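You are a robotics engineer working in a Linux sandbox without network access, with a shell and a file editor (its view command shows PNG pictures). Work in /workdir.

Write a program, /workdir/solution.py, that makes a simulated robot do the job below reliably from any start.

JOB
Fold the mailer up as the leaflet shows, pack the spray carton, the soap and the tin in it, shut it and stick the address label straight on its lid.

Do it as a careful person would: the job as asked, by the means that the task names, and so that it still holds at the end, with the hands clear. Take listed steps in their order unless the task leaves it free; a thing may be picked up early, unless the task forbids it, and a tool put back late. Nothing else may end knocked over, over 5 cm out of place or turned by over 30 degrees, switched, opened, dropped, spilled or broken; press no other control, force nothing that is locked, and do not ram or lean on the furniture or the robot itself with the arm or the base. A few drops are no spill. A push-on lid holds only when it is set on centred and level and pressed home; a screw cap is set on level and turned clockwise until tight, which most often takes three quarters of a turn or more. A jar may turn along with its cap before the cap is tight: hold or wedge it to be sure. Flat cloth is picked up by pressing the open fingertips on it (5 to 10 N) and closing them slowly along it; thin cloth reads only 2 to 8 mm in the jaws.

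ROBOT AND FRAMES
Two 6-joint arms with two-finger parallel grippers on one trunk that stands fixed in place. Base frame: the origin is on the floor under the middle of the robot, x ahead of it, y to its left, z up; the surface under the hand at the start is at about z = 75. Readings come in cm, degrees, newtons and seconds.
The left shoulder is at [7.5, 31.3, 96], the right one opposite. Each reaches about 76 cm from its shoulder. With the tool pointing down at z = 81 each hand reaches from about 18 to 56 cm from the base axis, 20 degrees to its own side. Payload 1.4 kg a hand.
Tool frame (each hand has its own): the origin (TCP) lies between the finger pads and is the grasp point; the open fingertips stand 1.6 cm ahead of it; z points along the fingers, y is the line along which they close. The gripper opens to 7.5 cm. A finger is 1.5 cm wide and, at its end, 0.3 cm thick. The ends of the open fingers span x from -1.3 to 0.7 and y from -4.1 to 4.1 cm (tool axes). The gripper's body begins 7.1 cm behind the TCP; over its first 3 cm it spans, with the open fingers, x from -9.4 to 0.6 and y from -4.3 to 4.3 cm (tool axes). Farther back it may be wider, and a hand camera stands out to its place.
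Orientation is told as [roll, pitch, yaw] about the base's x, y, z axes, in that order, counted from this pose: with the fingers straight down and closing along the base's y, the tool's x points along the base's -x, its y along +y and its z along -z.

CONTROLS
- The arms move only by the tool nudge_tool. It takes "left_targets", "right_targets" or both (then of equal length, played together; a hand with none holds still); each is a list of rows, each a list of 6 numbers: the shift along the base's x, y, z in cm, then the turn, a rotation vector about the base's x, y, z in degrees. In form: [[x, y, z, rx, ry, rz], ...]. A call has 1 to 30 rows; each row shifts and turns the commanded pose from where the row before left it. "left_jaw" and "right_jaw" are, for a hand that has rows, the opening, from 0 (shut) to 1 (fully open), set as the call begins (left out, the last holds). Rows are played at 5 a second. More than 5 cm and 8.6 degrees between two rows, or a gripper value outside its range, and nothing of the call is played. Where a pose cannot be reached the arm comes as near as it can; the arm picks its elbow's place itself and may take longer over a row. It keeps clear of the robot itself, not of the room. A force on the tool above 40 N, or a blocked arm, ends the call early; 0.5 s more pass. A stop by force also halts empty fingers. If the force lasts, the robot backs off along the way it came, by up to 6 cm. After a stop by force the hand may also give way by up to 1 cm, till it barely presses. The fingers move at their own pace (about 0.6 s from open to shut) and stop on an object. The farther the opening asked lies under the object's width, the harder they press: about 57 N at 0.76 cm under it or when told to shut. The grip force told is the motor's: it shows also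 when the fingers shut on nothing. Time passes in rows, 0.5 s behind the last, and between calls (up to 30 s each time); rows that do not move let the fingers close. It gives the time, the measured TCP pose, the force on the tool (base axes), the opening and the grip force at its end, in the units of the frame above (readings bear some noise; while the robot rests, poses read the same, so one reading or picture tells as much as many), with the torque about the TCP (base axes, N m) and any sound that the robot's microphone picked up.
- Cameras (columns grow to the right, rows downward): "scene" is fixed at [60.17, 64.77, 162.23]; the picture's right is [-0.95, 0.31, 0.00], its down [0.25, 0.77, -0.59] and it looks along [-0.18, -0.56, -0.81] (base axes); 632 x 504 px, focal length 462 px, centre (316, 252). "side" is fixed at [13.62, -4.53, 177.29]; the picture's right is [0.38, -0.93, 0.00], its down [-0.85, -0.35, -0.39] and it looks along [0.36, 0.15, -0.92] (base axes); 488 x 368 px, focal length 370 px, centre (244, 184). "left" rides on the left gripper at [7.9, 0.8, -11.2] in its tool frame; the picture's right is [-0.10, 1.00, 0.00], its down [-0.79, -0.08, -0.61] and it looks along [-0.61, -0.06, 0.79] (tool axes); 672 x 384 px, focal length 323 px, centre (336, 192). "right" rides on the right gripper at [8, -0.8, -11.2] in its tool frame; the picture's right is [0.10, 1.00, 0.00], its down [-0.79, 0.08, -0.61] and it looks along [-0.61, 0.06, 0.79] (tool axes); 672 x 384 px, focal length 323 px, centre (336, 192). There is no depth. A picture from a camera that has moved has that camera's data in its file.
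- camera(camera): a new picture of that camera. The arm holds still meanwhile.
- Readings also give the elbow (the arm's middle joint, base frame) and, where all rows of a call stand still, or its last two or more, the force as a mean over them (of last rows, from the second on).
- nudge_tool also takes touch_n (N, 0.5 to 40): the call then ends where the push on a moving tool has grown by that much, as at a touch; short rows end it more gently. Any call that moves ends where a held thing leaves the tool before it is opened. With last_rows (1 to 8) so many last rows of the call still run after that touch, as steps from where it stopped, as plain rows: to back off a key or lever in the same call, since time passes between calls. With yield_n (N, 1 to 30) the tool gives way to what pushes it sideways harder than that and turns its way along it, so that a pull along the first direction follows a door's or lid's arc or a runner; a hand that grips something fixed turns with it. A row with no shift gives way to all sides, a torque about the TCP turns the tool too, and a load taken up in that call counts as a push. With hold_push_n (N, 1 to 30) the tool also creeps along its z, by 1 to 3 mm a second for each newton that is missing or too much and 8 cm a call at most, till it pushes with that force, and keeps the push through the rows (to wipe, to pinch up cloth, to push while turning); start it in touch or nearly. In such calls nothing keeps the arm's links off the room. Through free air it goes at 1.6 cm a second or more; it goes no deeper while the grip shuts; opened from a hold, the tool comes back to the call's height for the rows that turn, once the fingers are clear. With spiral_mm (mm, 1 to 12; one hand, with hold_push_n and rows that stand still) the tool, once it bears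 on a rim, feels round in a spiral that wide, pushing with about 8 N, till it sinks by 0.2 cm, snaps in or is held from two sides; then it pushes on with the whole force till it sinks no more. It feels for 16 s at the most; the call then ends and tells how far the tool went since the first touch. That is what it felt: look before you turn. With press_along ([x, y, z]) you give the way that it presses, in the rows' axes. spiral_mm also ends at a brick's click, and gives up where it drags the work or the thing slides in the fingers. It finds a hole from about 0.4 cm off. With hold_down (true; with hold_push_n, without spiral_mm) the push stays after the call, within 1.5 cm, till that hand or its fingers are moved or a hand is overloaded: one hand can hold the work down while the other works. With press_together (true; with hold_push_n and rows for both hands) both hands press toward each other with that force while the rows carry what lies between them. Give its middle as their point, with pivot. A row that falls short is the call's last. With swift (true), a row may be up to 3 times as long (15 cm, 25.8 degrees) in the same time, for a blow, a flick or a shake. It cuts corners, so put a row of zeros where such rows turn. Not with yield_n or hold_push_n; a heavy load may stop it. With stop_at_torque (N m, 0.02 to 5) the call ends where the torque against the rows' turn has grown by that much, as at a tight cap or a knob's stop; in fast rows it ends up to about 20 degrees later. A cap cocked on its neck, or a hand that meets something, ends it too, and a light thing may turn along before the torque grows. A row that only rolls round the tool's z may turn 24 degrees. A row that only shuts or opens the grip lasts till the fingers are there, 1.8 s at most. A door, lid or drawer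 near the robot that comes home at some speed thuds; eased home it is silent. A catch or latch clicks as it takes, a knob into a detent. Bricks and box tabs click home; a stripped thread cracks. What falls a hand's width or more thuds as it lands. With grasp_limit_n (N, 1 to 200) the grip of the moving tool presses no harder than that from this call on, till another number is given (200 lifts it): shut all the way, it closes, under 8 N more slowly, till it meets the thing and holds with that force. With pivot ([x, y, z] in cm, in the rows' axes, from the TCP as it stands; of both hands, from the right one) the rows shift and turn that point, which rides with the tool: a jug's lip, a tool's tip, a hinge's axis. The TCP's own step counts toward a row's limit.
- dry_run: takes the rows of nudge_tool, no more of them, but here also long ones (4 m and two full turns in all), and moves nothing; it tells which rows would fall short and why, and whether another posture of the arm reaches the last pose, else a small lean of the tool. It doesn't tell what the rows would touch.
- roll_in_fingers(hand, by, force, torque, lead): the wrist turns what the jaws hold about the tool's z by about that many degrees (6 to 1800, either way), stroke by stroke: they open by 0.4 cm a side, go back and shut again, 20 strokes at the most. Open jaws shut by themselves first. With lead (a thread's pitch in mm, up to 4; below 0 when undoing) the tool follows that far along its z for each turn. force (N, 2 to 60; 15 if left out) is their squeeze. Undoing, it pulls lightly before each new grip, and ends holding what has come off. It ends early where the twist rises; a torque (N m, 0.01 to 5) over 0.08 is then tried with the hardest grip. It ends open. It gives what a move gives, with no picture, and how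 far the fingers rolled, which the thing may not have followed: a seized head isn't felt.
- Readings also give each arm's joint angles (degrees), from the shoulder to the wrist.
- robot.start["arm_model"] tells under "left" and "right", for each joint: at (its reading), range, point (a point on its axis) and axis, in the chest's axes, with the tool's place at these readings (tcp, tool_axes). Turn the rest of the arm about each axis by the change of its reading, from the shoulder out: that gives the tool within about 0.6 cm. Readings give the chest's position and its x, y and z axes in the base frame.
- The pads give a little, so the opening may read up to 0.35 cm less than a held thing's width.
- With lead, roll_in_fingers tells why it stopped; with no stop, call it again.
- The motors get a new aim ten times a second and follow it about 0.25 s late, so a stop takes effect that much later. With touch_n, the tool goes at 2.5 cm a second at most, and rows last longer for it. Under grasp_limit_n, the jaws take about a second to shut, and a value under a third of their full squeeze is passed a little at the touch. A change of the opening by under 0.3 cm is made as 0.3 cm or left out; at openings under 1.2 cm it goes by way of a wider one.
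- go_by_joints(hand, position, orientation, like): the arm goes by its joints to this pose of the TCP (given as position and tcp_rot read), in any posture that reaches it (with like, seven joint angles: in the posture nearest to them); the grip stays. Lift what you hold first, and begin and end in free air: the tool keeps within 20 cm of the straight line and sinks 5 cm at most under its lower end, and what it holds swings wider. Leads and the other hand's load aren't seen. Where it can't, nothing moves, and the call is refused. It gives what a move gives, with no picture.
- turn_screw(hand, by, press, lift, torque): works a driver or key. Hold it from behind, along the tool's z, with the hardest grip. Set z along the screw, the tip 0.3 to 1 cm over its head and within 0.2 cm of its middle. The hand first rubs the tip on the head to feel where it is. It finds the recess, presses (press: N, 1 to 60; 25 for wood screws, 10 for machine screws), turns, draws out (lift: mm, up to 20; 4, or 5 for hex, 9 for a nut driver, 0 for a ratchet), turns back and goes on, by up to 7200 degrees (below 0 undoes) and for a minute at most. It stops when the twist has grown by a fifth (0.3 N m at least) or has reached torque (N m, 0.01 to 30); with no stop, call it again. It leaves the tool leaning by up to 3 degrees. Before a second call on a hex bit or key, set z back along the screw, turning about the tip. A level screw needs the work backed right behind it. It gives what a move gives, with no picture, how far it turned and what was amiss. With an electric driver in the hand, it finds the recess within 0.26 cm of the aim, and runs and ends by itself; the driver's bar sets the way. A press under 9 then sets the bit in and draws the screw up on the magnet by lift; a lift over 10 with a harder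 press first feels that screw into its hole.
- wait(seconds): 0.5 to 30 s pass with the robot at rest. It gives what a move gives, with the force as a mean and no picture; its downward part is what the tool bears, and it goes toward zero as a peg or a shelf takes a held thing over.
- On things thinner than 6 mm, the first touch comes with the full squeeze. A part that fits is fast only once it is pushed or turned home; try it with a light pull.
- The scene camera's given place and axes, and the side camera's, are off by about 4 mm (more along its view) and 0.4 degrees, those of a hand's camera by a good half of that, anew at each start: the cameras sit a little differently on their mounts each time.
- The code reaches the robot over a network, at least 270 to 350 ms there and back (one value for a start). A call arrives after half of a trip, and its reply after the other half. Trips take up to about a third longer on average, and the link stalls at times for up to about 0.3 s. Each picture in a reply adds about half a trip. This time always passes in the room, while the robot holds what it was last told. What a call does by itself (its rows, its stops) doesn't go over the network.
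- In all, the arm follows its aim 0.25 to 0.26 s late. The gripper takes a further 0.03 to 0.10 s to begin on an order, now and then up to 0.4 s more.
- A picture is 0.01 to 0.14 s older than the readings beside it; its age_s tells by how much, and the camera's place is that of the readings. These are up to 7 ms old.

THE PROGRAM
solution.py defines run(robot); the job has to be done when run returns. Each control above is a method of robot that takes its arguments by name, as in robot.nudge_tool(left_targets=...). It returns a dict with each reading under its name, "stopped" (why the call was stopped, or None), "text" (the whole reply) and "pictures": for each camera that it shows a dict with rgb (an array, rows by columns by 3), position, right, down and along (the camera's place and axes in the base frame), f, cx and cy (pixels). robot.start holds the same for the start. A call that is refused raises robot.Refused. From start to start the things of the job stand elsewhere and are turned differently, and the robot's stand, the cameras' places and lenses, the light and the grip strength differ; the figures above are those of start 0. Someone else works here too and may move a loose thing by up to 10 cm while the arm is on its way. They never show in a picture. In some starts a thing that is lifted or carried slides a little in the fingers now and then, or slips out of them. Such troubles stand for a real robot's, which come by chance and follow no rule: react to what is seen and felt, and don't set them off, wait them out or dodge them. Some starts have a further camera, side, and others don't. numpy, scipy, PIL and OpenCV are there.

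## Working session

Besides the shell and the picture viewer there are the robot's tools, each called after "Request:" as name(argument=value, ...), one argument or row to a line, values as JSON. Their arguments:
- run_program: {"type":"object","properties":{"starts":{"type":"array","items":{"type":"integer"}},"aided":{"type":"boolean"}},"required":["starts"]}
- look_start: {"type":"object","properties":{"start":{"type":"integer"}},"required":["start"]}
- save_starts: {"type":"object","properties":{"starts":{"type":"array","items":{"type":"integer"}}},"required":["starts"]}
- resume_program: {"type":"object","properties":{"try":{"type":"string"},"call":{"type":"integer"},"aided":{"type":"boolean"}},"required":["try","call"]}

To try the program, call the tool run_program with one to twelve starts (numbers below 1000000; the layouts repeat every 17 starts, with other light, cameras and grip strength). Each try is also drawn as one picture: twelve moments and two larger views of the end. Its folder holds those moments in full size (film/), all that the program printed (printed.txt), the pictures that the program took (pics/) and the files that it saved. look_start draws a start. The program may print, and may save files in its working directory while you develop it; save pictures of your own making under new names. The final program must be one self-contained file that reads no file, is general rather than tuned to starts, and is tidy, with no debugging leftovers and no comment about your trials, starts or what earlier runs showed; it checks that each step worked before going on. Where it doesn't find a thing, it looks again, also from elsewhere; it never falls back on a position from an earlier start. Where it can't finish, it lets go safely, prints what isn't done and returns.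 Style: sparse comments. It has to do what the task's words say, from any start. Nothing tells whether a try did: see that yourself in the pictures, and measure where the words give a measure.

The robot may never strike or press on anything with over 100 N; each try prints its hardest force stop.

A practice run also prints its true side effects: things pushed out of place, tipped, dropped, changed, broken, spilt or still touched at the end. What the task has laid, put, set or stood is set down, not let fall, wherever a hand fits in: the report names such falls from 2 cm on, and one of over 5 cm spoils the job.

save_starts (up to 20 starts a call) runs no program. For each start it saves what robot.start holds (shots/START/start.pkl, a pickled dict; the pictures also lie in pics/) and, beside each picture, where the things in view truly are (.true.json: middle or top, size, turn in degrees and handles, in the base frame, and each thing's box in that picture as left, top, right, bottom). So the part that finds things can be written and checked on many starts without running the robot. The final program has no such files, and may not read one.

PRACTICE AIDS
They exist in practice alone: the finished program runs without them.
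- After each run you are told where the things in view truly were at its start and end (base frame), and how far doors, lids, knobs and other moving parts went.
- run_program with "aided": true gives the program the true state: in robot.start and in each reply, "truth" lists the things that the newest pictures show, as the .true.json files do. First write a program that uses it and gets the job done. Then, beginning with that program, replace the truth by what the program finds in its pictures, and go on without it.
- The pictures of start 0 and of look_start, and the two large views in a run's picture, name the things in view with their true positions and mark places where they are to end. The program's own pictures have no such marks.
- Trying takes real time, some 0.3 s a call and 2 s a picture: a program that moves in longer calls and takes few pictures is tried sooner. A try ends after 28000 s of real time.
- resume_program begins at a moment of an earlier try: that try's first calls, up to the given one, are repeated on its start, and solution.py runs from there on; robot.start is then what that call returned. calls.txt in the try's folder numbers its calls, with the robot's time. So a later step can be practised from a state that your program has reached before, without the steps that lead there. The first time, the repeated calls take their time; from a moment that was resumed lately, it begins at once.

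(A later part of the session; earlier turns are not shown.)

```bash
cd /workdir; cat dev/src/e_pack.py dev/src/f_shut.py
```

```text
# For each of the goods: where the hand lets go of it, how it is turned then, its lean along the thing, and how far behind the middle it grips.
STOWAGE={Carton:(vec(2.3,2.3,1.3),tool(-90,21,-10),10,0),Soap:(vec(-1.1,-5.35,1.25),tool(0,26,-13),26,.8),Tin:(vec(-1.8,2.6,.75),tool(0,20),20,0)}

class Packer(Folder):
    """Lays the goods in the open box."""
    def grasp(s,thing):
        """The pose across a thing that comes closest to the lean it is stowed with and leaves the hand room."""
        h,kind=HAND[thing.side],type(thing); out=heading(thing.origin()-vec(6,30*thing.side,0)); blocks=s.obstacles(kind)
        yaws=out+vec(0,-35,35,-70,70) if kind is Tin else thing['yaw']+vec(0,180); lean,behind=STOWAGE[kind][2:]
        options=[(.04*less+.05*extra+.003*abs(wrap(yaw-out)+20*(kind is Carton)),thing.origin()+rz(yaw)@vec(-behind,0,.45),spin(rz(out)@Y,-extra)@rz(yaw)@tool(0,lean-less))
                 for yaw in yaws for less in (0,8,16) for extra in (0,6,12,18)]
        best=(-9,)
        for cost,p,R in sorted(options,key=lambda option:option[0]):
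            if 1.5-cost<best[0]: break
            room=s.rooms(h,[(at,R) for at in (p,p+5*Z,overlook(p,R)+TABLE*Z)],7.5,blocks).min()
            best=max(best,(room-cost-3*(room<.1),p-TABLE*Z,R),key=lambda option:option[0])
        return best[1:]
    def holds(s,kind): return abs(s.gap(HAND[kind.side])-kind.size[1])<.7
    def pick(s,kind):
        h=HAND[kind.side]; thing=s.approach(kind,s.grasp,7.5); p,R=s.grasp(thing)
        s.go(h,(p+2.5*Z,R),p,step=1.2); s.grip(h,0,20); s.go(h,p+3.3*Z,step=1.2); s.adopt(s.mailer); s.carrier=h
        return s.holds(kind)
    def stow(s,kind):
        h,side=HAND[kind.side],kind.side; p,R=STOWAGE[kind][:2]; over=s.world(vec(p[0]-1,p[1],11.5)); s.emptied_at=None
        ways=[[s.world(vec(-2,v*side,z)) for z in (3.8,11.5)] for v in (20,25)]
        ways+=[[s.world(vec(7,28*side,3.8))]+ways[0]]+[way+[s.world(vec(-3,16*side,12))] for way in s.roundabout(h,over)]
        s.travel(h,over,s.axes@R,kind.size[1],s.obstacles(kind),ways,kind.size[0]/2+STOWAGE[kind][3])
        if not s.holds(kind): return False
        s.locate(); s.go(h,(p+vec(-.3,0,7),R),p+2*Z,step=2,free=True); s.go(h,p-.2*Z,step=.5,still=1); held=s.holds(kind)
        s.grip(h,kind.size[1]+.7); s.go(h,p+3*Z,p+vec(-.5,0,9),vec(-3,p[1]+3*side,13),step=2)
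        return held
    def fell_in(s,kind):
        """Tell whether a thing that has slipped out of the fingers lies in the box."""
        h=HAND[kind.side]; area=Plan.around(s.origin,9)
        if s.emptied_at is not None and max(np.abs(s.emptied_at[:2])-(9,13))>0: return False
        for packed in set(GOODS)-set(s.things): area&=~Plan.around(s.world(STOWAGE[packed][0]),packed.size[0]/3+1)
        s.hover(h,s.aim(h)[0]*[1,1,0]+13*Z,(vec(-4,12*kind.side,13),tool(0,15)),(vec(-2,2*kind.side,11),tool(0,25)),jaw=7.5)
        return Plan(s.look(h,*s.fixed),kind.size[2]+.3).spot(kind,[area],TEAL)[0][1]>.55
    def pack(s,kind):
        s.swept,s.nearest=zone(s.origin,((-9,12,17),)),33
        for slack in (2,2,.5,.5,0):
            s.slide(kind,slack); packed=s.pick(kind) and (s.stow(kind) or s.fell_in(kind))
            s.carrier=None
            if packed: del s.things[kind]
            s.park(kind.side)
            if packed: return
            s.find(kind,s.look(*s.fixed,HAND[kind.side]),s.things[kind])
        raise Failed(f'the {kind.name} could not be packed')
def on_lid(lid,tuck,along,v,off=.2):
    """A point off the outside of the lid (along below 0) or of its tuck flap, counted from the crease between them."""
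    corner=vec(5.64,v,7.04)+spin(Y,-lid)@Z*10.97
    return corner+spin(Y,-lid-(tuck if along>0 else 0))@vec(off,0,along)

class Closer(Packer):
    """Folds the lid's flaps and shuts it."""
    def hold_lid(s,side):
        h=HAND[side]; R=tool(-90*side,0,-52*side); p=vec(5.64,3.4*side,16.8)
        s.hover(h,(vec(3,20*side,19),R),vec(5.64,11*side,19.5),jaw=5); s.go(h,vec(5.64,6*side,18.7),p,step=1.5,free=True)
        if not s.pinch(h): return False
        s.bear_down(h,6); return True
    def leave_lid(s,side):
        h=HAND[side]; s.go(h,s.aim(h)); s.grip(h,4.7); s.go(h,vec(5.64,6*side,18.7),vec(5.64,11*side,19.5),vec(7,19*side,19))
    def fold_wing(s,side):
        """Sweep a wing round with one finger and squeeze it toward the lid, which the other hand holds."""
        h,other=HAND[side],HAND[-side]; R=tool(-90*side,0,-55*side); r=4.2
        def finger(angle,gap=4.7,share=1,radius=r):
            Q=rz(side*angle); force=Q@X*-share*torque(max(angle,0),10)/radius*vec(angle<90,1,0)
            return vec(5.64,8.7*side,13.6)+Q@vec(.2,radius*side,0)+X*gap/2,R,force
        s.hover(h,finger(-12,radius=10),finger(-20),jaw=4.7)
        s.go(h,*[finger(a) for a in (0,20,40,60,80,100,115)],step=.8,still=1,brace=other)
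        for a in (138,163):
            gap=r*sind(a)-.2*cosd(a)+.15; s.go(h,finger(a,gap),jaw=gap,step=.6,still=1,brace=other)
        s.go(h,finger(163,7.5,0)[0]-X*(7.5-gap),jaw=7.5,step=1,brace=other,still=1)
        s.go(h,s.aim(h)[0]+9*side*Y,vec(3,18*side,18)); s.mailer.pose['wing',side]=87
    def fold_wings(s):
        for side in SIDES:
            if not s.hold_lid(-side): return False
            if side<0: s.leave_lid(side)
            s.locate(); s.fold_wing(side); s.locate()
        s.leave_lid(1); s.park(); mailer=s.locate({('wing',side):(0,87,105) for side in SIDES})
        return min(mailer['wing',side] for side in SIDES)>70
    def crease_tuck(s):
        """Pinch the tuck flap and turn it down, bending the lid back, while the other hand holds the front wall."""
        h,other='right','left'; spot=vec(-5.64,5.5,5.6)
        def pinch(lid,tuck,share=1,back=0):
            R=tool(90,lid+tuck,40); force=(torque(tuck,16.6)+torque(-lid,17.4))/11*share
            return on_lid(lid,tuck,4.5,-2,0)-R[:,2]*back,R,spin(Y,-lid)@X*force
        s.hover(other,(vec(-5,17,15),tool(-90,0,-45)),spot+vec(0,2,5),jaw=4); s.go(other,spot,step=1.5,free=True)
        if not s.pinch(other): return False
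        s.bear_down(other,8); mailer=s.locate(); lid,tuck=(mailer['lid'],mailer['tuck']) if mailer['tuck']>15 else (0,0)
        s.hover(h,(vec(3,-17,22),pinch(0,15)[1]),pinch(lid,tuck+4,0,6),jaw=4.5); s.go(h,pinch(lid,tuck,0),step=1.5)
        if not s.pinch(h): return False
        s.go(h,*[pinch(0,a) for a in np.linspace(tuck,70,8)[1:]],turn=5,still=1,brace=other)
        for a in (15,30,45): s.go(h,pinch(7-a,71+a),pinch(-a,78+a),step=.7,still=1,brace=other)
        s.wait(15)
        s.go(h,*[pinch(*step) for step in ((-32,108,.6),(-18,92,.3),(-5,76,0),(5,71,-.2))],step=.8,turn=5,still=1,brace=other)
        s.grip(h,3); s.go(h,pinch(3,71,0,4),(vec(-3,-6,24),tool(90,35,25)))
        s.go(other,s.aim(other)); s.grip(other,3.5); s.go(other,spot+vec(0,1,4),vec(-5,17,13)); s.park(1)
        return s.locate({'lid':(-30,-12,12),'tuck':(0,74,96)})['tuck']>50
    def shut(s):
        """Lower the lid with the tuck flap drawn in by the right hand, then press it home with the left."""
        h,other,v='right','left',-4
        def finger(lid,tuck,gap,du=0,down=0):
            R=tool(90,du,35); force=spin(Y,-lid)@X*-torque(lid+12,17.4)/7*(gap<5)-down*Z
            return on_lid(lid,tuck,4.2,v)-R[:,1]*gap/2,R,force
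        def above(du,gap,off):
            R=tool(90,du,35); return on_lid(66,0,-3.5,v,off)+R[:,1]*gap/2,R
        def pressing(lid,force=0,off=.2): return on_lid(lid,0,-3,6,off),tool(-90,0,-35),spin(Y,-lid)@X*-force
        def onward(lid): return min(max(lid,s.mailer['lid']+(lid+8)/3),66)
        p,R,_=finger(s.mailer['lid'],s.mailer['tuck'],5.6,5); s.hover(h,(p+2.5*Z,R),p+Z,jaw=5.6)
        for lid,tuck,down in ((-5,82,1),(3,92,2),(12,103,3)): s.go(h,finger(onward(lid),tuck,5.6,max(onward(lid)-25,0),down),step=.7,still=1)
        s.go(h,finger(onward(22),120,4.4,max(onward(22)-25,0),1),jaw=4.4,step=.6,still=1)
        s.go(h,*[finger(lid,120,4.4,lid-25,1) for lid in map(onward,(30,40,50,57,66))],step=.6,turn=3,still=1)
        s.locate({'lid':68,'tuck':112},[other])
        s.hover(other,pressing(66,0,5),pressing(66,0,1.5),jaw=0); s.go(other,pressing(68,3),step=.5,still=1)
        s.go(h,above(5,5,.7),jaw=5,turn=4,still=1); s.go(h,above(0,6,5),(vec(-3,-20,15),tool(70,0,35)),jaw=6)
        for lid,force in ((77,4),(86,5),(90,10),(90,18)): s.go(other,pressing(lid,force),step=.5,still=1)
        for _ in range(6):
            was=s.tip(other)[2]; s.wait(15)
            if was-s.tip(other)[2]<.05: break
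        s.go(other,pressing(90),pressing(90,0,6))
        s.mailer.pose['tuck']=88; s.park()
        return s.locate({'lid':(18,90,90)})['lid']>82
```

```bash
cd /workdir; cat dev/src/a_base.py dev/src/c_rig.py dev/src/d_look.py dev/src/d_move.py dev/src/h_job.py
```

```text
"""Fold a mailer, pack three things in it, shut it and stick the address label on.

Lengths are in cm, angles in degrees, forces in N. Moves are given in the mailer's frame:
u away from the robot, v to the left, z up from the table. A side is 1 (left) or -1 (right).
"""
import contextlib
import copy
import re
import cv2
import numpy as np
from scipy.spatial.transform import Rotation

TABLE=75.
X,Y,Z=np.eye(3)
ZERO=np.zeros(3)
SIDES=(1,-1)
HAND={1:'left',-1:'right'}
DOWN=np.diag([-1.,1,-1])
TIP=np.array([.1,0,1.6])
JOINTS=[0,1,3,4,5,6]
STIFFNESS=np.array([75,80,80,13,10.5,10])
PLAY=np.array([.22,.03,.08,.05,.05,0])

class Failed(Exception):
    """A step did not work."""

def vec(*a): return np.array(a,float)
def norm(v): return float(np.linalg.norm(v))
def unit(v): return np.asarray(v,float)/(norm(v)+1e-9)
def sind(a): return np.sin(np.radians(a))
def cosd(a): return np.cos(np.radians(a))
def heading(v): return float(np.degrees(np.arctan2(v[1],v[0])))
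def wrap(a,period=360): return (a+period/2)%period-period/2
def spin(axis,angle):
    x,y,z=axis; K=np.array([[0,-z,y],[z,0,-x],[-y,x,0]])
    return np.eye(3)+sind(angle)*K+(1-cosd(angle))*K@K
def rz(angle): return spin(Z,angle)
def rotvec(R): return Rotation.from_matrix(R).as_rotvec(degrees=True)
def rotmat(v): return spin(unit(v),norm(v))
def tool(yaw,du=0,dv=0):
    """Fingers down, turned by yaw, their tips leaning toward +u by du and toward +v by dv."""
    a,b=spin(Y,-du),spin(X,dv)
    return (a@b if abs(sind(yaw))>.7 else b@a)@rz(yaw)@DOWN

class Arm:
    """Kinematics at the fingertips, allowing for joint offsets, friction and compliance."""
    def __init__(s,start,name):
        m=start['arm_model'][name]; chest=vec(*start['chest position'])
        side=1 if name=='left' else -1; s.name,s.lean,s.middle=name,vec(.2*side,-.9,0),vec(38,15*side,85)
        s.at=np.array(m['at'])[JOINTS]; s.limits=np.array(m['range'],float)[JOINTS]; s.limits[2,0]=34
        s.points=np.array(m['point'])[JOINTS]+chest; s.axes=[unit(m['axis'][j]) for j in JOINTS]
        s.R=Rotation.from_matrix(np.array(m['tool_axes']).T).as_matrix(); s.tip=m['tcp']+chest+s.R@TIP
        s.bias=np.zeros(17); s.contact=ZERO; s.sync(start)
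    def fk(s,q,true=True):
        """Fingertips, tool axes, and the joints' points and axes: as they truly lie, or as they are read."""
        R,t,points,axes=np.eye(3),ZERO,[],[]
        if true:
            R=rotmat(vec(*s.bias[9:11],0)+s.lean); t=s.bias[6:9]+s.middle-R@s.middle; q=q+s.bias[:6]
        for point,axis,angle in zip(s.points,s.axes,q-s.at):
            points.append(R@point+t); axes.append(R@axis)
            Q=spin(axis,angle); t=R@(point-Q@point)+t; R=R@Q
        return R@s.tip+t,R@s.R,np.array(points),np.array(axes)
    def ik(s,p,R,q,margin=2,true=True):
        """The joint angles that come nearest to a pose, and the miss."""
        low,high=s.limits[:,0]+margin,s.limits[:,1]-margin
        for _ in range(30):
            p0,R0,points,axes=s.fk(q,true)
            e=np.r_[p-p0,15*np.radians(rotvec(R@R0.T))]
            if norm(e)<.005: break
            J=np.vstack([np.cross(axes,p0-points).T,15*axes.T])
            for _ in range(2):
                d=np.degrees(np.linalg.solve(J.T@J+.3*np.eye(6),J.T@e)); J*=~((q<=low)&(d<0)|(q>=high)&(d>0))
            if norm(d)<.002: break
            q=np.clip(q+d*min(1,20/np.abs(d).max()),low,high)
        return q,norm(e)
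    def solve(s,p,R,tolerance=.15):
        q,miss=s.ik(p,R,s.q)
        if miss>tolerance: raise Failed(f'the {s.name} hand cannot reach {p.round()}')
        return q
    def read(s,reply):
        R=Rotation.from_euler('xyz',reply[s.name+'_tcp_rot'],degrees=True).as_matrix()@DOWN
        return reply[s.name+'_position']+R@TIP,R
    def motors(s,reply): return s.ik(*s.read(reply),np.array(reply[s.name+'_joint angles'])[JOINTS],-3,False)[0]
    def joints(s,reply):
        q=s.motors(reply)
        return q-PLAY*np.tanh((s.sent-q)/.2)
    def sync(s,reply):
        """Start afresh from where the arm is, as the robot does after a stop."""
        s.command=s.read(reply); s.q=s.sent=s.motors(reply)
        s.goal=s.fk(s.q)[:2]; s.lag=np.zeros(6); s.force=ZERO
    def trim(s,reply):
        """Take up half of what the hand misses its goal by in free air."""
        p,R=s.fk(s.joints(reply))[:2]; shift,turn=p-s.goal[0],rotvec(R@s.goal[1].T)
        if norm(shift)<1.8 and norm(turn)<7: s.command=s.command[0]+shift/2,rotmat(turn/2)@s.command[1]
    def posture(s,p,R): return s.ik(p,R,s.q*(np.arange(6)<5))[0]
    def plan(s,way,step,turn):
        """Poses at even steps along a way. Wide turns go round the way that the wrist allows."""
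        poses=[]; (p0,R0),F0=s.goal,s.force
        for p,R,F in way:
            legs=[(p,R,F)]
            if norm(rotvec(R@R0.T))>110: legs.insert(0,((p+p0)/2,s.fk((s.posture(p0,R0)+s.posture(p,R))/2)[1],F0))
            for p,R,F in legs:
                r=rotvec(R@R0.T); n=int(max(norm(p-p0)/step,norm(r)/turn,norm(F-F0)/3)-1e-6)+1
                poses+=[(p0+(p-p0)*k/n,rotmat(r*k/n)@R0,F0+(F-F0)*k/n) for k in range(1,n+1)]
                p0,R0,F0=p,R,F
        return poses
    def row(s,p,R,F):
        """The row that brings the fingertips to p, R while they push with F."""
        q=s.solve(p,R,5); p,R,points,axes=s.fk(q)
        band=vec(.36,.45+.016*norm((points[3]-points[1])[:2]),.38,.5,.42,.42)+PLAY
        s.lag=np.clip(s.lag+10*(q-s.q),-band,band); s.q,s.goal,s.force=q,(p,R),F
        load=np.cross(axes,p-points)@F+np.cross(axes,R@s.contact)@Z*F[2]
        s.sent=q+s.lag+np.degrees(load/100/STIFFNESS)
        p,R=s.fk(s.sent,False)[:2]; p0,R0=s.command; tcp=p0-R0@TIP
        d=np.r_[p-R@TIP-tcp,rotvec(R@R0.T)]; d/=max(1,norm(d[:3])/4.9,norm(d[3:])/8.5)
        R=rotmat(d[3:])@R0; s.command=(tcp+d[:3]+R@TIP,R)
        return d.tolist()

def hand_parts(gap):
    """Corners of the convex parts of a hand in its own axes, from the fingertips."""
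    def block(xs,ys,depth): return [(x-.1,y,-depth) for x in xs for y in ys]
    def finger(side,sections): return [p for d,x in sections for p in block((-x,.6),(side*gap/2,side*(gap/2+.17+.32*min(d,7.7))),d)]
    parts=[finger(side,sections) for side in SIDES for sections in (((0,.4),(4,3.3)),((4,3.3),(6,5.4)),((6,5.4),(7.7,9.4),(8.7,9.4)))]
    parts.append([p for d in (8.7,11.5) for p in block((-9.4,.6),(-4.3,4.3),d)])
    parts.append([(-4.5+r*cosd(a),r*sind(a),-d) for d,r in ((11.5,3),(24,3.7)) for a in range(0,360,45)])
    parts.append([p for d in (13.2,14.6) for p in block((-2,8),(-.7,.7),d)])
    parts.append([p for d in (12.3,15.6) for p in block((7.1,10.3),(-2.2,2.2),d)])
    return [np.array(part) for part in parts]
class Rig:
    """Both arms and all cameras, worked in a frame that lies on the table."""
    def __init__(s,robot):
        s.robot=robot; s.last=robot.start; s.heard=''; s.carrier=s.emptied_at=s.bar=None
        s.arms={h:Arm(robot.start,h) for h in HAND.values()}; s.resume={}
        s.fixed=[name for name in ('scene','side') if name in robot.start['pictures']]
        s.bias={name:s.arms[name].bias if name in s.arms else np.zeros(6) for name in s.fixed+list(s.arms)}
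        s.frame(0,0,0)
    def frame(s,x,y,yaw): s.origin,s.axes=vec(x,y,TABLE),rz(yaw)
    def local(s,p): return s.axes.T@(p-s.origin)
    def world(s,p): return s.origin+s.axes@p
    def tip(s,h):
        arm=s.arms[h]
        return s.local(arm.fk(arm.joints(s.last))[0])
    def aim(s,h):
        p,R=s.arms[h].goal
        return s.local(p),s.axes.T@R
    def gap(s,h): return s.last[h+'_finger_gap']
    def send(s,**call):
        s.last=reply=s.robot.nudge_tool(**call)
        s.heard+=' '.join(line for line in reply['text'].split('\n') if 'heard' in line)
        short='out of reach' in reply['text'] and any(np.any(call.get(h+'_targets')) for h in s.arms)
        for h,arm in s.arms.items():
            if reply['stopped'] or short and h+'_targets' in call:
                s.resume.setdefault(h,(*arm.goal,arm.force)); arm.sync(reply)
        return not (reply['stopped'] or short)
    def play(s,ways,jaw=None,step=2.5,turn=6,still=0,free=False,brace=None,**options):
        """Move hands along ways, whose points are a place, or (place, orientation[, force]).

        With free, the miss at the end trims later moves. The hand named by brace pushes against the moving one.
        """
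        plans={}
        for h,way in ways.items():
            R=s.aim(h)[1]; points=[]
            for w in way:
                p,turned,F=(*w,ZERO)[:3] if np.ndim(w[0]) else (w,None,ZERO); R=R if turned is None else turned
                points.append((s.world(vec(*p)),s.axes@R,s.axes@vec(*F)))
            plans[h]=s.arms[h].plan(points,step,turn)
        for other,pose in s.resume.items():
            if other not in ways and norm(pose[0]-s.arms[other].goal[0])<2.5:
                s.arms[other].goal,s.arms[other].force=pose[:2],pose[2]; plans[other]=[pose]
        if brace: plans[brace]=[(*s.arms[brace].goal,vec(-F[0],-F[1],s.arms[brace].force[2])) for _,_,F in plans[h]]
        s.resume={}; n=max(map(len,plans.values()))+still
        plans={h:poses+poses[-1:]*(n-len(poses)) for h,poses in plans.items()}
        if jaw is not None: options.update({h+'_jaw':g/7.5 for h,g in (jaw if isinstance(jaw,dict) else dict.fromkeys(ways,jaw)).items()})
        done=s.perform(plans,options)
        for h in ways if free and done else (): s.settle(h)
        return done
    def settle(s,h):
        """Learn from a miss in free air. A wide one means that the robot has dropped a push between two calls."""
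        arm=s.arms[h]; goal=(*arm.goal,ZERO)
        if norm(s.lag(h))<3 or norm(s.last[h+'_wrist_force'])>11: return arm.trim(s.last)
        arm.sync(s.last); s.perform({h:arm.plan([goal],2,5)},{})
    def perform(s,plans,options,tries=2):
        """Play poses. After a jolt, or when a hand has been emptied, take up the rest of them."""
        arms={h:copy.copy(s.arms[h]) for h in plans}
        rows={h:[arms[h].row(*pose) for pose in poses] for h,poses in plans.items()}
        for h,arm in arms.items(): vars(s.arms[h]).update(vars(arm))
        n=len(rows[h])
        for i in range(0,n,30):
            if s.send(**{h+'_targets':rows[h][i:i+30] for h in rows},**options): continue
            stop=re.search(r'stopped in row (\d+).*: the (held thing|force)',s.last['text'])
            if not stop or tries<1 or 'touch_n' in options: return False
            k=min(i+int(stop[1]),n)-1; jolted=stop[2]=='force'
            if s.carrier and not jolted: s.emptied_at=s.tip(s.carrier)
            return s.take_up({h:poses[k:] for h,poses in plans.items()},n-k,options,tries-1-jolted)
        return True
    def take_up(s,plans,n,options,tries=0):
        """Go on after a stop, at which the robot drops the commands of both hands."""
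        plans={h:plans.get(h,[pose]*n) for h,pose in s.resume.items()}; s.resume={}
        return s.perform(plans,options,tries)
    def go(s,h,*way,**options): return s.play({h:way},**options)
    def hover(s,h,*way,**options): return s.go(h,*way,step=3.5,turn=8,free=True,**options)
    def press(s,h,p,R,force):
        s.hover(h,(p-10*R[:,2],R),p+1.4*Z,jaw=0); s.go(h,p,(p,None,-force*Z),step=.7)
    def withdraw(s,h,by=9):
        p,R=s.aim(h); s.go(h,p,p-R[:,2]*by)
    def bear_down(s,h,force): s.go(h,(*s.aim(h),-force*Z))
    def grip(s,h,gap,force=200):
        for _ in range(3):
            was=s.gap(h)
            if not s.send(**{h+'_targets':[[0]*6],h+'_jaw':gap/7.5},grasp_limit_n=force): s.take_up({},2,{}); continue
            if abs(s.gap(h)-gap)<.4 if gap else s.last[h+'_grip_force']>.6*min(force,40): break
            if abs(was-s.gap(h))<.1: break
        return s.gap(h)
    def pinch(s,h,force=200):
        """Shut a hand, and tell whether there is card in it."""
        return .1<s.grip(h,0,force)<1
    def lag(s,h): return s.tip(h)-s.aim(h)[0]
    def wait(s,seconds): s.last=s.robot.wait(seconds=seconds)
    def look(s,*names): return [View(name,s.robot.camera(camera=name)['pictures'][name],s) for name in names]
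def hand_points(p,R,gap):
    share=np.linspace(0,1,7)[:,None,None,None]
    return p+np.vstack([(part[:,None]*share+part*(1-share)).reshape(-1,3) for part in hand_parts(gap)])@R.T
def distance(points,blocks):
    """The least distance of points from blocks, each given by its axes, middle and half sizes."""
    return min([np.linalg.norm(np.maximum(np.abs((points-c)@R)-half,0),axis=-1).min() for R,c,half in blocks],default=99.)
def blocks_of(body):
    if isinstance(body,Mailer):
        return [(R,t+R@(corners.max(0)+corners.min(0))/2,np.ptp(corners,axis=0)/2+.15*Z) for corners,R,t,_ in body.faces()]
    R,c=body.axes(),body.origin(); half=vec(*body.size)/2
    if isinstance(body,Label): return [(R,c+R@vec(4.3,0,3.75),vec(6,5.9,3.8)),(R,c+7.4*Z,vec(4,3,.2))]
    return [(R,c+half[2]*Z,half)]
def reaching(side,p,yaw=0,least=5):
    """A hand pointing down at p, leaning back toward its shoulder as far as the distance asks."""
    out=vec(p[0]-6,p[1]-30*side,0); lean=np.interp(norm(out)+.5*max(p[2]-TABLE-8,0),[30,45,56,65],[least,max(least,9),27,46])
    return spin(unit(np.cross(out,Z)),lean)@tool(yaw)

class Watcher(Rig):
    """Keeps track of the mailer and of the other things on the table."""
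    def survey(s):
        """Find the flat mailer, calibrate arms and cameras on its outline, then find all else."""
        spread=dict(x=3,y=3,yaw=8); s.firm=set(); s.things={}
        for _ in range(3):
            s.frame(0,0,0)
            s.play({HAND[side]:[(vec(25,5+24*side,19),tool(-20*side))] for side in SIDES},jaw=0,step=4,turn=8)
            views=s.look(*s.fixed,*s.arms)
            mailer=fit(search(Mailer(x=38.,y=5.),views,21,54,3),views,spread,(4,3,2,1.5,1,.6,.4),True)
            x,y=np.clip(mailer['x'],32,42),np.clip(mailer['y'],-8,16)
            for u,v,z,yaw,du,out in ((31-x,None,20,0,15,0),(3,22,15,-85,0,15),(7,15,13,-35,20,25),(-2,15,13,60,10,25),(-4,10,12,0,25,10)):
                s.play({HAND[side]:[(vec(x+u,y+v*side if v else 38*side,z),tool(yaw*side,du,-out*side))] for side in SIDES},step=4,turn=8)
                views+=s.look(*s.arms)
            mailer=fit(mailer,views,spread,(2.5,2,1.5,1,.6,.4,.3),True)
            if mailer.support[1]>.85: break
            for bias in s.bias.values(): bias[:]=0
        else: raise Failed('the flat mailer was not found')
        for arm in s.arms.values(): arm.goal=arm.fk(arm.q)[:2]
        s.adopt(mailer); s.foot=80; s.table=np.uint8(np.abs(Plan.GRID[0]-44)<29)
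        for kind in GOODS+(Label,): s.find(kind,views)
        s.measure_table(Plan(views,0))
    def adopt(s,mailer): s.mailer=mailer; s.frame(mailer['x'],mailer['y'],mailer['yaw'])
    def measure_table(s,plan):
        """Mark the table's top, and find its front edge and the foot of the leaflet that stands at its back."""
        known=Plan.raster(sum(map(blocks_of,[s.mailer,*s.things.values()]),[]),1.5)
        bare=plan.seen&(known==0); warm=warmth(plan.rgb); middle=np.s_[50:100,70:210]
        wood=np.where(bare,np.sign(warm-.5*np.median(warm[middle][bare[middle]])),0)
        front=np.cumsum(wood[:70,70:210].sum(1)).argmin()
        back=int(np.median(np.cumsum(cv2.blur((wood+known)[100:145,120:170],(11,1)),0).argmax(0)))+100
        s.edge,s.foot=plan.CORNER[0]+plan.CELL*vec(front,back)
        width=np.cumsum(((wood>0)|(known>0))[front:back].mean(0)-.5)
        s.table[:]=0; s.table[front:back,width.argmin()+1:width.argmax()+1]=1
    def sight(s,kind,views,guess=None):
        """The best match for a thing in the pictures, or None. A match near the guess counts for more."""
        on_table=cv2.dilate(s.table,np.ones((7,7),'u1'))
        areas=[on_table]+[on_table*Plan.around(guess.origin(),radius) for radius in (13,3) if guess]
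        starts=[thing for thing,likeness in Plan(views,kind.size[2]).spot(kind,areas) if likeness>.4]+[guess]*bool(guess)
        fits=[fit(thing,views,dict(x=1,y=1,yaw=10),(1,.7,.5,.3,.3)) for thing in starts]
        def merit(thing): return np.prod(thing.support)/(2 if guess and norm(thing.origin()-guess.origin())>13 else 1)
        return max([thing for thing in fits if thing.support[0]>15 and thing.support[1]>.45],key=merit,default=None)
    def find(s,kind,views,guess=None):
        """Find a thing in the pictures; failing that, look for it from elsewhere."""
        spots=[vec(x,kind.side*y,TABLE+18) for x,y in ((31,38),(42,28),(30,16),(40,44),(30,-16),(31,-38))]
        if guess: spots.insert(0,vec(max(guess['x']-7,27),guess['y'],TABLE+16))
        while not (thing:=s.sight(kind,views,guess)):
            if not spots: raise Failed(f'the {kind.name} was not found')
            p=spots.pop(0); side=1 if p[1]>0 else -1; h=HAND[side]; R=reaching(side,p,0,4); blocks=s.obstacles()
            if s.rooms(h,[(p,R)],7.5,blocks)[0]>1: s.travel(h,p,R,7.5,blocks,s.roundabout(h,p),jaw=7.5); views=s.look(h,*s.fixed)
        s.things[kind]=thing
        return thing
    def locate(s,expected={},hands=HAND.values()):
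        """Measure the mailer's place and creases, and move the frame to it.

        expected gives the creases that were just worked: an angle, or the least, likeliest and greatest.
        """
        views=s.look(*s.fixed,*hands); guess=s.mailer.posed({k:np.median(a) for k,a in expected.items()})
        spread=dict(x=1.5,y=1.5,yaw=5); spread.update({k:1 if k in s.firm else 10 if k in expected else 4 for k in guess.pose if k in CUT})
        def agreement(mailer): return sum(v.agreement(mailer) for v in views)
        def refine(mailer):
            for v in views: v.error[:]=0; v.place()
            mailer=fit(mailer,views,spread); spans={k:a for k,a in expected.items() if np.ndim(a)}
            for k,(least,likely,greatest) in spans.items():
                angles=[mailer[k],*np.arange(least,greatest+1,6.)]
                mailer=max((mailer.posed({k:a}) for a in angles),key=lambda m:agreement(m)-.03*abs(m[k]-likely))
            return fit(mailer,views,spread,(.8,.5,.3)) if spans else mailer
        mailer=refine(guess)
        if mailer.support[1]<.7: mailer=max(mailer,refine(search(guess,views,12,22.5)),key=agreement)
        s.adopt(mailer)
        return mailer
    def park(s,*sides):
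        """Lift hands clear, to where their cameras overlook the mailer."""
        ways={}
        for side in sides or SIDES:
            p=s.aim(HAND[side])[0]; spot=s.origin+vec(-6,22*side,18); spot[0]=np.clip(spot[0],25,36)
            ways[HAND[side]]=[vec(*p[:2],max(p[2],12)),(s.local(spot),s.axes.T@reaching(side,spot,-15*side))]
        s.play(ways,step=4,turn=8,free=True)
    def let_go(s):
        """Set down what is carried, open both hands and draw them back."""
        for side,h in HAND.items():
            if h==s.carrier: s.go(h,s.aim(h)[0]*[1,1,0]+.5*Z,touch_n=8); s.carrier=None
            s.go(h,s.aim(h)); s.grip(h,min(s.gap(h)+3.5,7.5)); p,R=s.aim(h)
            if abs(p[1])<20 or p[2]<12: s.go(h,p-7*R[:,2]+2*Z,step=1.5)
        s.park()
    def insist(s,step):
        """Repeat a step till it tells that it has worked."""
        for _ in range(3):
            if step(): return
            s.let_go(); s.locate()
        raise Failed(f'{step.__name__} did not work in three tries')
    def obstacles(s,*but):
        leaning=spin(Y,30); leaflet=(leaning,vec(s.foot,10,TABLE)+leaning@vec(5,0,15),vec(5,30,20))
        shelf=(np.eye(3),vec(0,0,TABLE),vec(17,70,13)); shoulders=[(np.eye(3),vec(6,30*side,90),vec(7,7,15)) for side in SIDES]
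        return [leaflet,shelf]+shoulders+[b for body in (s.mailer,*s.things.values()) if type(body) not in but for b in blocks_of(body)]
    def rooms(s,h,poses,gap,blocks):
        """A hand's distance from the blocks in a row of base frame poses; below zero where it cannot follow."""
        arm=copy.copy(s.arms[h]); arm.q=arm.posture(*poses[0][:2]); rooms=np.full(len(poses),-1.)
        for k,(p,R,*_) in enumerate(poses):
            try: arm.q=arm.solve(p,R)
            except Failed: break
            rooms[k]=min(distance(hand_points(p,R,gap),blocks),1.5)
        return rooms
    def travel(s,h,p,R,gap,blocks,vias=([],),load=0,**options):
        """Go to a pose of the base frame by the first of some ways that keeps the hand and its load clear."""
        def room(way):
            poses=arm.plan([(p,R,ZERO) for p,R in way],3,15); rooms=s.rooms(h,poses,gap,blocks)
            if load: rooms=np.minimum(rooms,[distance(p+circle(load),blocks) for p,_,_ in poses])
            return rooms.min()+rooms.mean()/10
        arm=s.arms[h]; start,turned=arm.goal; middle=arm.fk((arm.q+arm.posture(p,R))/2)[1]; ways=[]
        for via in vias:
            for style,ending in ((R,1),(middle,2),(middle,1),(tool(0,10),1),(tool(0,10),2),(turned,1)):
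                ways.append([(at,turned if norm((at-start)[:2])<1 else style if len(via)-k>=ending else R) for k,at in enumerate(via)]+[(p,R)])
        best=(-9,)
        for way in ways:
            best=max(best,(room(way),way),key=lambda option:option[0])
            if best[0]>1.6: break
        return s.hover(h,*[(s.local(p),s.axes.T@R) for p,R in best[1]],**options)
    def roundabout(s,h,p):
        """Ways to a place: straight, or wide of the box."""
        side=1 if h=='left' else -1; start=s.arms[h].goal[0]; up=vec(*start[:2],max(start[2],TABLE+12.5))
        return [[up]]+[[up,s.mailer.origin()+vec(u,v*side,13)] for u,v in ((-3,24),(5,29),(-8,20),(5,36))]
# What the work sweeps through, as (least u, greatest u, greatest |v|), at the height of the goods and of the feeder.
FLAT_LOW,FLAT_HIGH=((-13,30,15),(-6,14,24.5),(-2,4,27),(6,11,19)),((-8,10,29),(10,18,23),(18,30,15))
ROLL_LOW,ROLL_HIGH=((-18,7,19),(-6,6,24.5),(-3,1,28.5)),((-16,4,37),(4,8,25))
WORK_X=41.5
SHUTTING=(41,1)
def overlook(p,R):
    """A place above p from which the hand's camera sees all round it."""
    back=3*(R[:,0]-R[:,2])
    return vec(max(p[0]+back[0],min(p[0],26)),p[1]+back[1],12.5)
def zone(at,spans): return [(np.eye(3),vec(at[0]+(a+b)/2,at[1],TABLE),vec((b-a)/2,v,9)) for a,b,v in spans]

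class Arranger(Watcher):
    """Slides the mailer and the goods to where both hands can work on them."""
    def choose_places(s):
        """Choose places for creasing and for rolling the side walls that keep the hands clear of the feeder."""
        feeder=Plan.raster(blocks_of(s.things[Label]),1.5)
        def beside(x,spans,ys): return x,min(ys,key=lambda y:(feeder&Plan.raster(zone((x,y),spans))).sum())
        s.creasing=beside(np.clip(s.foot-30.5,30,max(35.5,s.edge+9)),FLAT_HIGH,range(3,13))
        s.rolling=beside(WORK_X,ROLL_HIGH,range(s.creasing[1],19))
        s.packing=WORK_X,min(s.rolling[1],10); s.swept=zone(s.creasing,FLAT_LOW)+zone(s.packing,ROLL_LOW+((0,12,19),))
        s.swept+=zone((WORK_X,s.creasing[1]),ROLL_LOW[:2])+zone(s.rolling,ROLL_LOW[:2])
        for t in np.linspace(0,1,6): s.swept+=blocks_of(s.dragged(t))
    def dragged(s,t):
        """The mailer part of the way to where it is creased; it keeps to the left, away from the feeder."""
        x,y=s.creasing[0]-s.mailer['x'],s.creasing[1]-s.mailer['y']
        return s.mailer.posed(dict(x=s.mailer['x']+x*t,y=s.mailer['y']+y*(min(2*t,1) if y>0 else t),yaw=s.mailer['yaw']*(1-t)))
    def berth(s,thing,slack):
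        """Shifts that lead a thing to the nearest place where it is out of the way and easy to pick up; none if it lies well."""
        others=[b for kind in GOODS if kind is not type(thing) and kind in s.things for b in blocks_of(s.things[kind])]
        feeder=Plan.raster(blocks_of(s.things[Label]),2); x,y=Plan.GRID; here=thing.origin()
        solid=Plan.raster(others)|feeder; reach=np.hypot(x-6,y-30*thing.side)
        apart,aside,edges=[Plan.leeway(thing,mask) for mask in (solid,Plan.raster(s.swept),1-s.table)]
        margin=np.min([apart-3,aside-1,edges-1,51-reach,x-s.nearest,y*thing.side-5],0)
        if margin[tuple(Plan.cell(here))]>-slack: return []
        clearance=cv2.distanceTransform(1-feeder,cv2.DIST_L2,5)*Plan.CELL-3
        limits=apart,Plan.leeway(thing,Plan.raster(blocks_of(s.mailer))),edges+1,clearance,x-22.3
        passable=np.all([limit>=min(limit[tuple(Plan.cell(here))]-.4,.7) for limit in limits],0)
        cost=np.hypot(x-here[0],y-here[1])-12*np.minimum(margin,1.5)-24*np.minimum(aside,0)
        t=np.linspace(0,1,41)[:,None]
        for k in cost.argsort(None)[:3000]:
            shift=vec(x.flat[k],y.flat[k],TABLE)-here
            for bow in (0,.1,-.1,.17,-.17,.25,-.25):
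                way=shift*t+bow*np.cross(Z,shift)*np.sin(np.pi*t)
                if passable[tuple(Plan.cell(here+way).T)].all(): return list(way[5::5]) if norm(shift)>1.5 else []
        return []
    def approach(s,kind,pose,gap):
        """Hover over a thing and measure it anew, till it is found where it was expected."""
        h=HAND[kind.side]; s.frame(0,0,0)
        for _ in range(4):
            was=s.things[kind]; p,R=pose(was); p=s.world(overlook(p,R))
            s.travel(h,p,R,gap,s.obstacles(),s.roundabout(h,p),jaw=gap,grasp_limit_n=200)
            thing=s.find(kind,s.look(h),was)
            if norm(thing.origin()-was.origin())>2: continue
            p,R=pose(thing); s.hover(h,(p+4.5*Z,R)); was,thing=thing,s.find(kind,s.look(h),thing)
            if norm(thing.origin()-was.origin())<1.5: return thing
        raise Failed(f'the {kind.name} would not stay put')
    def slide(s,kind,slack):
        """Slide one of the goods to its berth under the fingertips."""
        h=HAND[kind.side]
        def on_top(at,turn): return vec(*at[:2],kind.size[2]),reaching(kind.side,at,heading(at-vec(6,30*kind.side,0))+turn,4*(at[0]>27))
        def course(thing):
            """Where to press on a thing, the hand's turn that leaves it most room, and the shifts for which there is room."""
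            at=thing.origin()+X*np.clip(24-thing['x'],0,1.2); blocks=s.obstacles(kind); shifts=s.berth(thing,slack)
            def rooms(turn):
                p,R=on_top(at,turn); poses=[(p+z*Z,R) for z in (10,5,0)]+[on_top(at+shift,turn) for shift in shifts]
                return np.minimum.accumulate(s.rooms(h,[(s.world(p),R) for p,R in poses],2,blocks))[2:]
            turn=max((0,45,-45,75,-75),key=lambda turn:rooms(turn).mean()-abs(turn)/200)
            return at,turn,shifts[:sum(rooms(turn)[1:]>.7)]
        for _ in range(3):
            if not s.berth(s.things[kind],slack): break
            thing=s.approach(kind,lambda thing:on_top(*course(thing)[:2]),2); at,turn,shifts=course(thing); slack=max(slack,.5)
            if not shifts: break
            p,R=on_top(at,turn); x,y,_=thing.origin()+shifts[-1]
            s.go(h,(p+1.2*Z,R),p,(p,R,-6*Z),step=.8)
            s.go(h,*[(*on_top(at+shift,turn),3*unit(shift-before)-6*Z) for before,shift in zip([ZERO]+shifts,shifts)],step=1,turn=3,still=1)
            s.go(h,s.aim(h),s.aim(h)[0]+6*Z); s.find(kind,s.look(h),thing.posed(dict(x=x,y=y)))
        s.go(h,s.aim(h)[0]*[1,1,0]+max(s.aim(h)[0][2],13)*Z); s.adopt(s.mailer)
    def clear_table(s):
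        s.choose_places(); s.nearest=29
        for _ in range(2):
            for kind in GOODS:
                if s.berth(s.things[kind],.5): s.slide(kind,0)
    def drag(s):
        """Slide the flat mailer under two fingertips."""
        def at(side,t,push=0):
            def spot(t): m=s.dragged(t); return m.origin()+m.axes()@vec(u,13*side,.3)
            return s.local(spot(t)),s.axes.T@reaching(side,spot(t),0,3),push*(.55*s.axes.T@unit(spot(t)-spot(t-.01))-Z)
        for attempt in range(7):
            u=8.5 if s.mailer['x']-13*abs(sind(s.mailer['yaw']))<30 else 0
            s.play({HAND[side]:[(at(side,0)[0]+z*Z,at(side,0)[1]) for z in (12,6)] for side in SIDES},jaw=0,step=3.5,turn=8,free=True)
            was=s.origin; s.locate()
            if norm(s.origin-was)>1.5: continue
            if norm(s.origin[:2]-s.creasing)<1.2+.2*attempt and abs(s.mailer['yaw'])<3+.5*attempt: return s.park()
            s.play({HAND[side]:[at(side,0)[0]+1.3*Z,at(side,0),(*at(side,0)[:2],-8*Z)] for side in SIDES},step=.9)
            s.play({HAND[side]:[at(side,t,8) for t in np.linspace(0,1,9)[1:]] for side in SIDES},step=1,turn=3,still=1)
            s.play({HAND[side]:[at(side,1),at(side,1)[0]+4*Z] for side in SIDES}); s.adopt(s.dragged(1))
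        raise Failed('the mailer would not slide')
class Job(Labeller):
    def steps(s):
        """What is to be done, in order: each part of the job with its steps and their arguments."""
        return [('finding the things',[(s.survey,)]),
                ('making room',[(s.clear_table,),(s.drag,)]),
                ('creasing the mailer',[(s.raise_flaps,1),(s.raise_flaps,-1),(s.insist,s.crease_back),(s.insist,s.fold_front)]),
                ('rolling in the side walls',[(s.insist,s.bar_walls),(s.roll_wall,-1),(s.seat_wall,-1),(s.unbar,),(s.roll_wall,1),(s.seat_wall,1),(s.leave_walls,)]),
                *[(f'packing the {kind.name}',[(s.pack,kind)]) for kind in GOODS],
                ('shutting the lid',[(s.place_box,SHUTTING),(s.insist,s.fold_wings),(s.insist,s.crease_tuck),(s.insist,s.shut)]),
                ('sticking the label on',[(s.take_label,),(s.stick_label,)])]

def run(robot):
    job=Job(robot); parts=job.steps()
    try:
        while parts:
            for step,*arguments in parts[0][1]: step(*arguments)
            parts.pop(0)
        print('The mailer is folded, packed, shut and labelled.')
    except Exception as trouble:
        print(f'Stopped: {trouble}. Not done: {", ".join(name for name,_ in parts)}.')
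        with contextlib.suppress(Exception): job.let_go()
```

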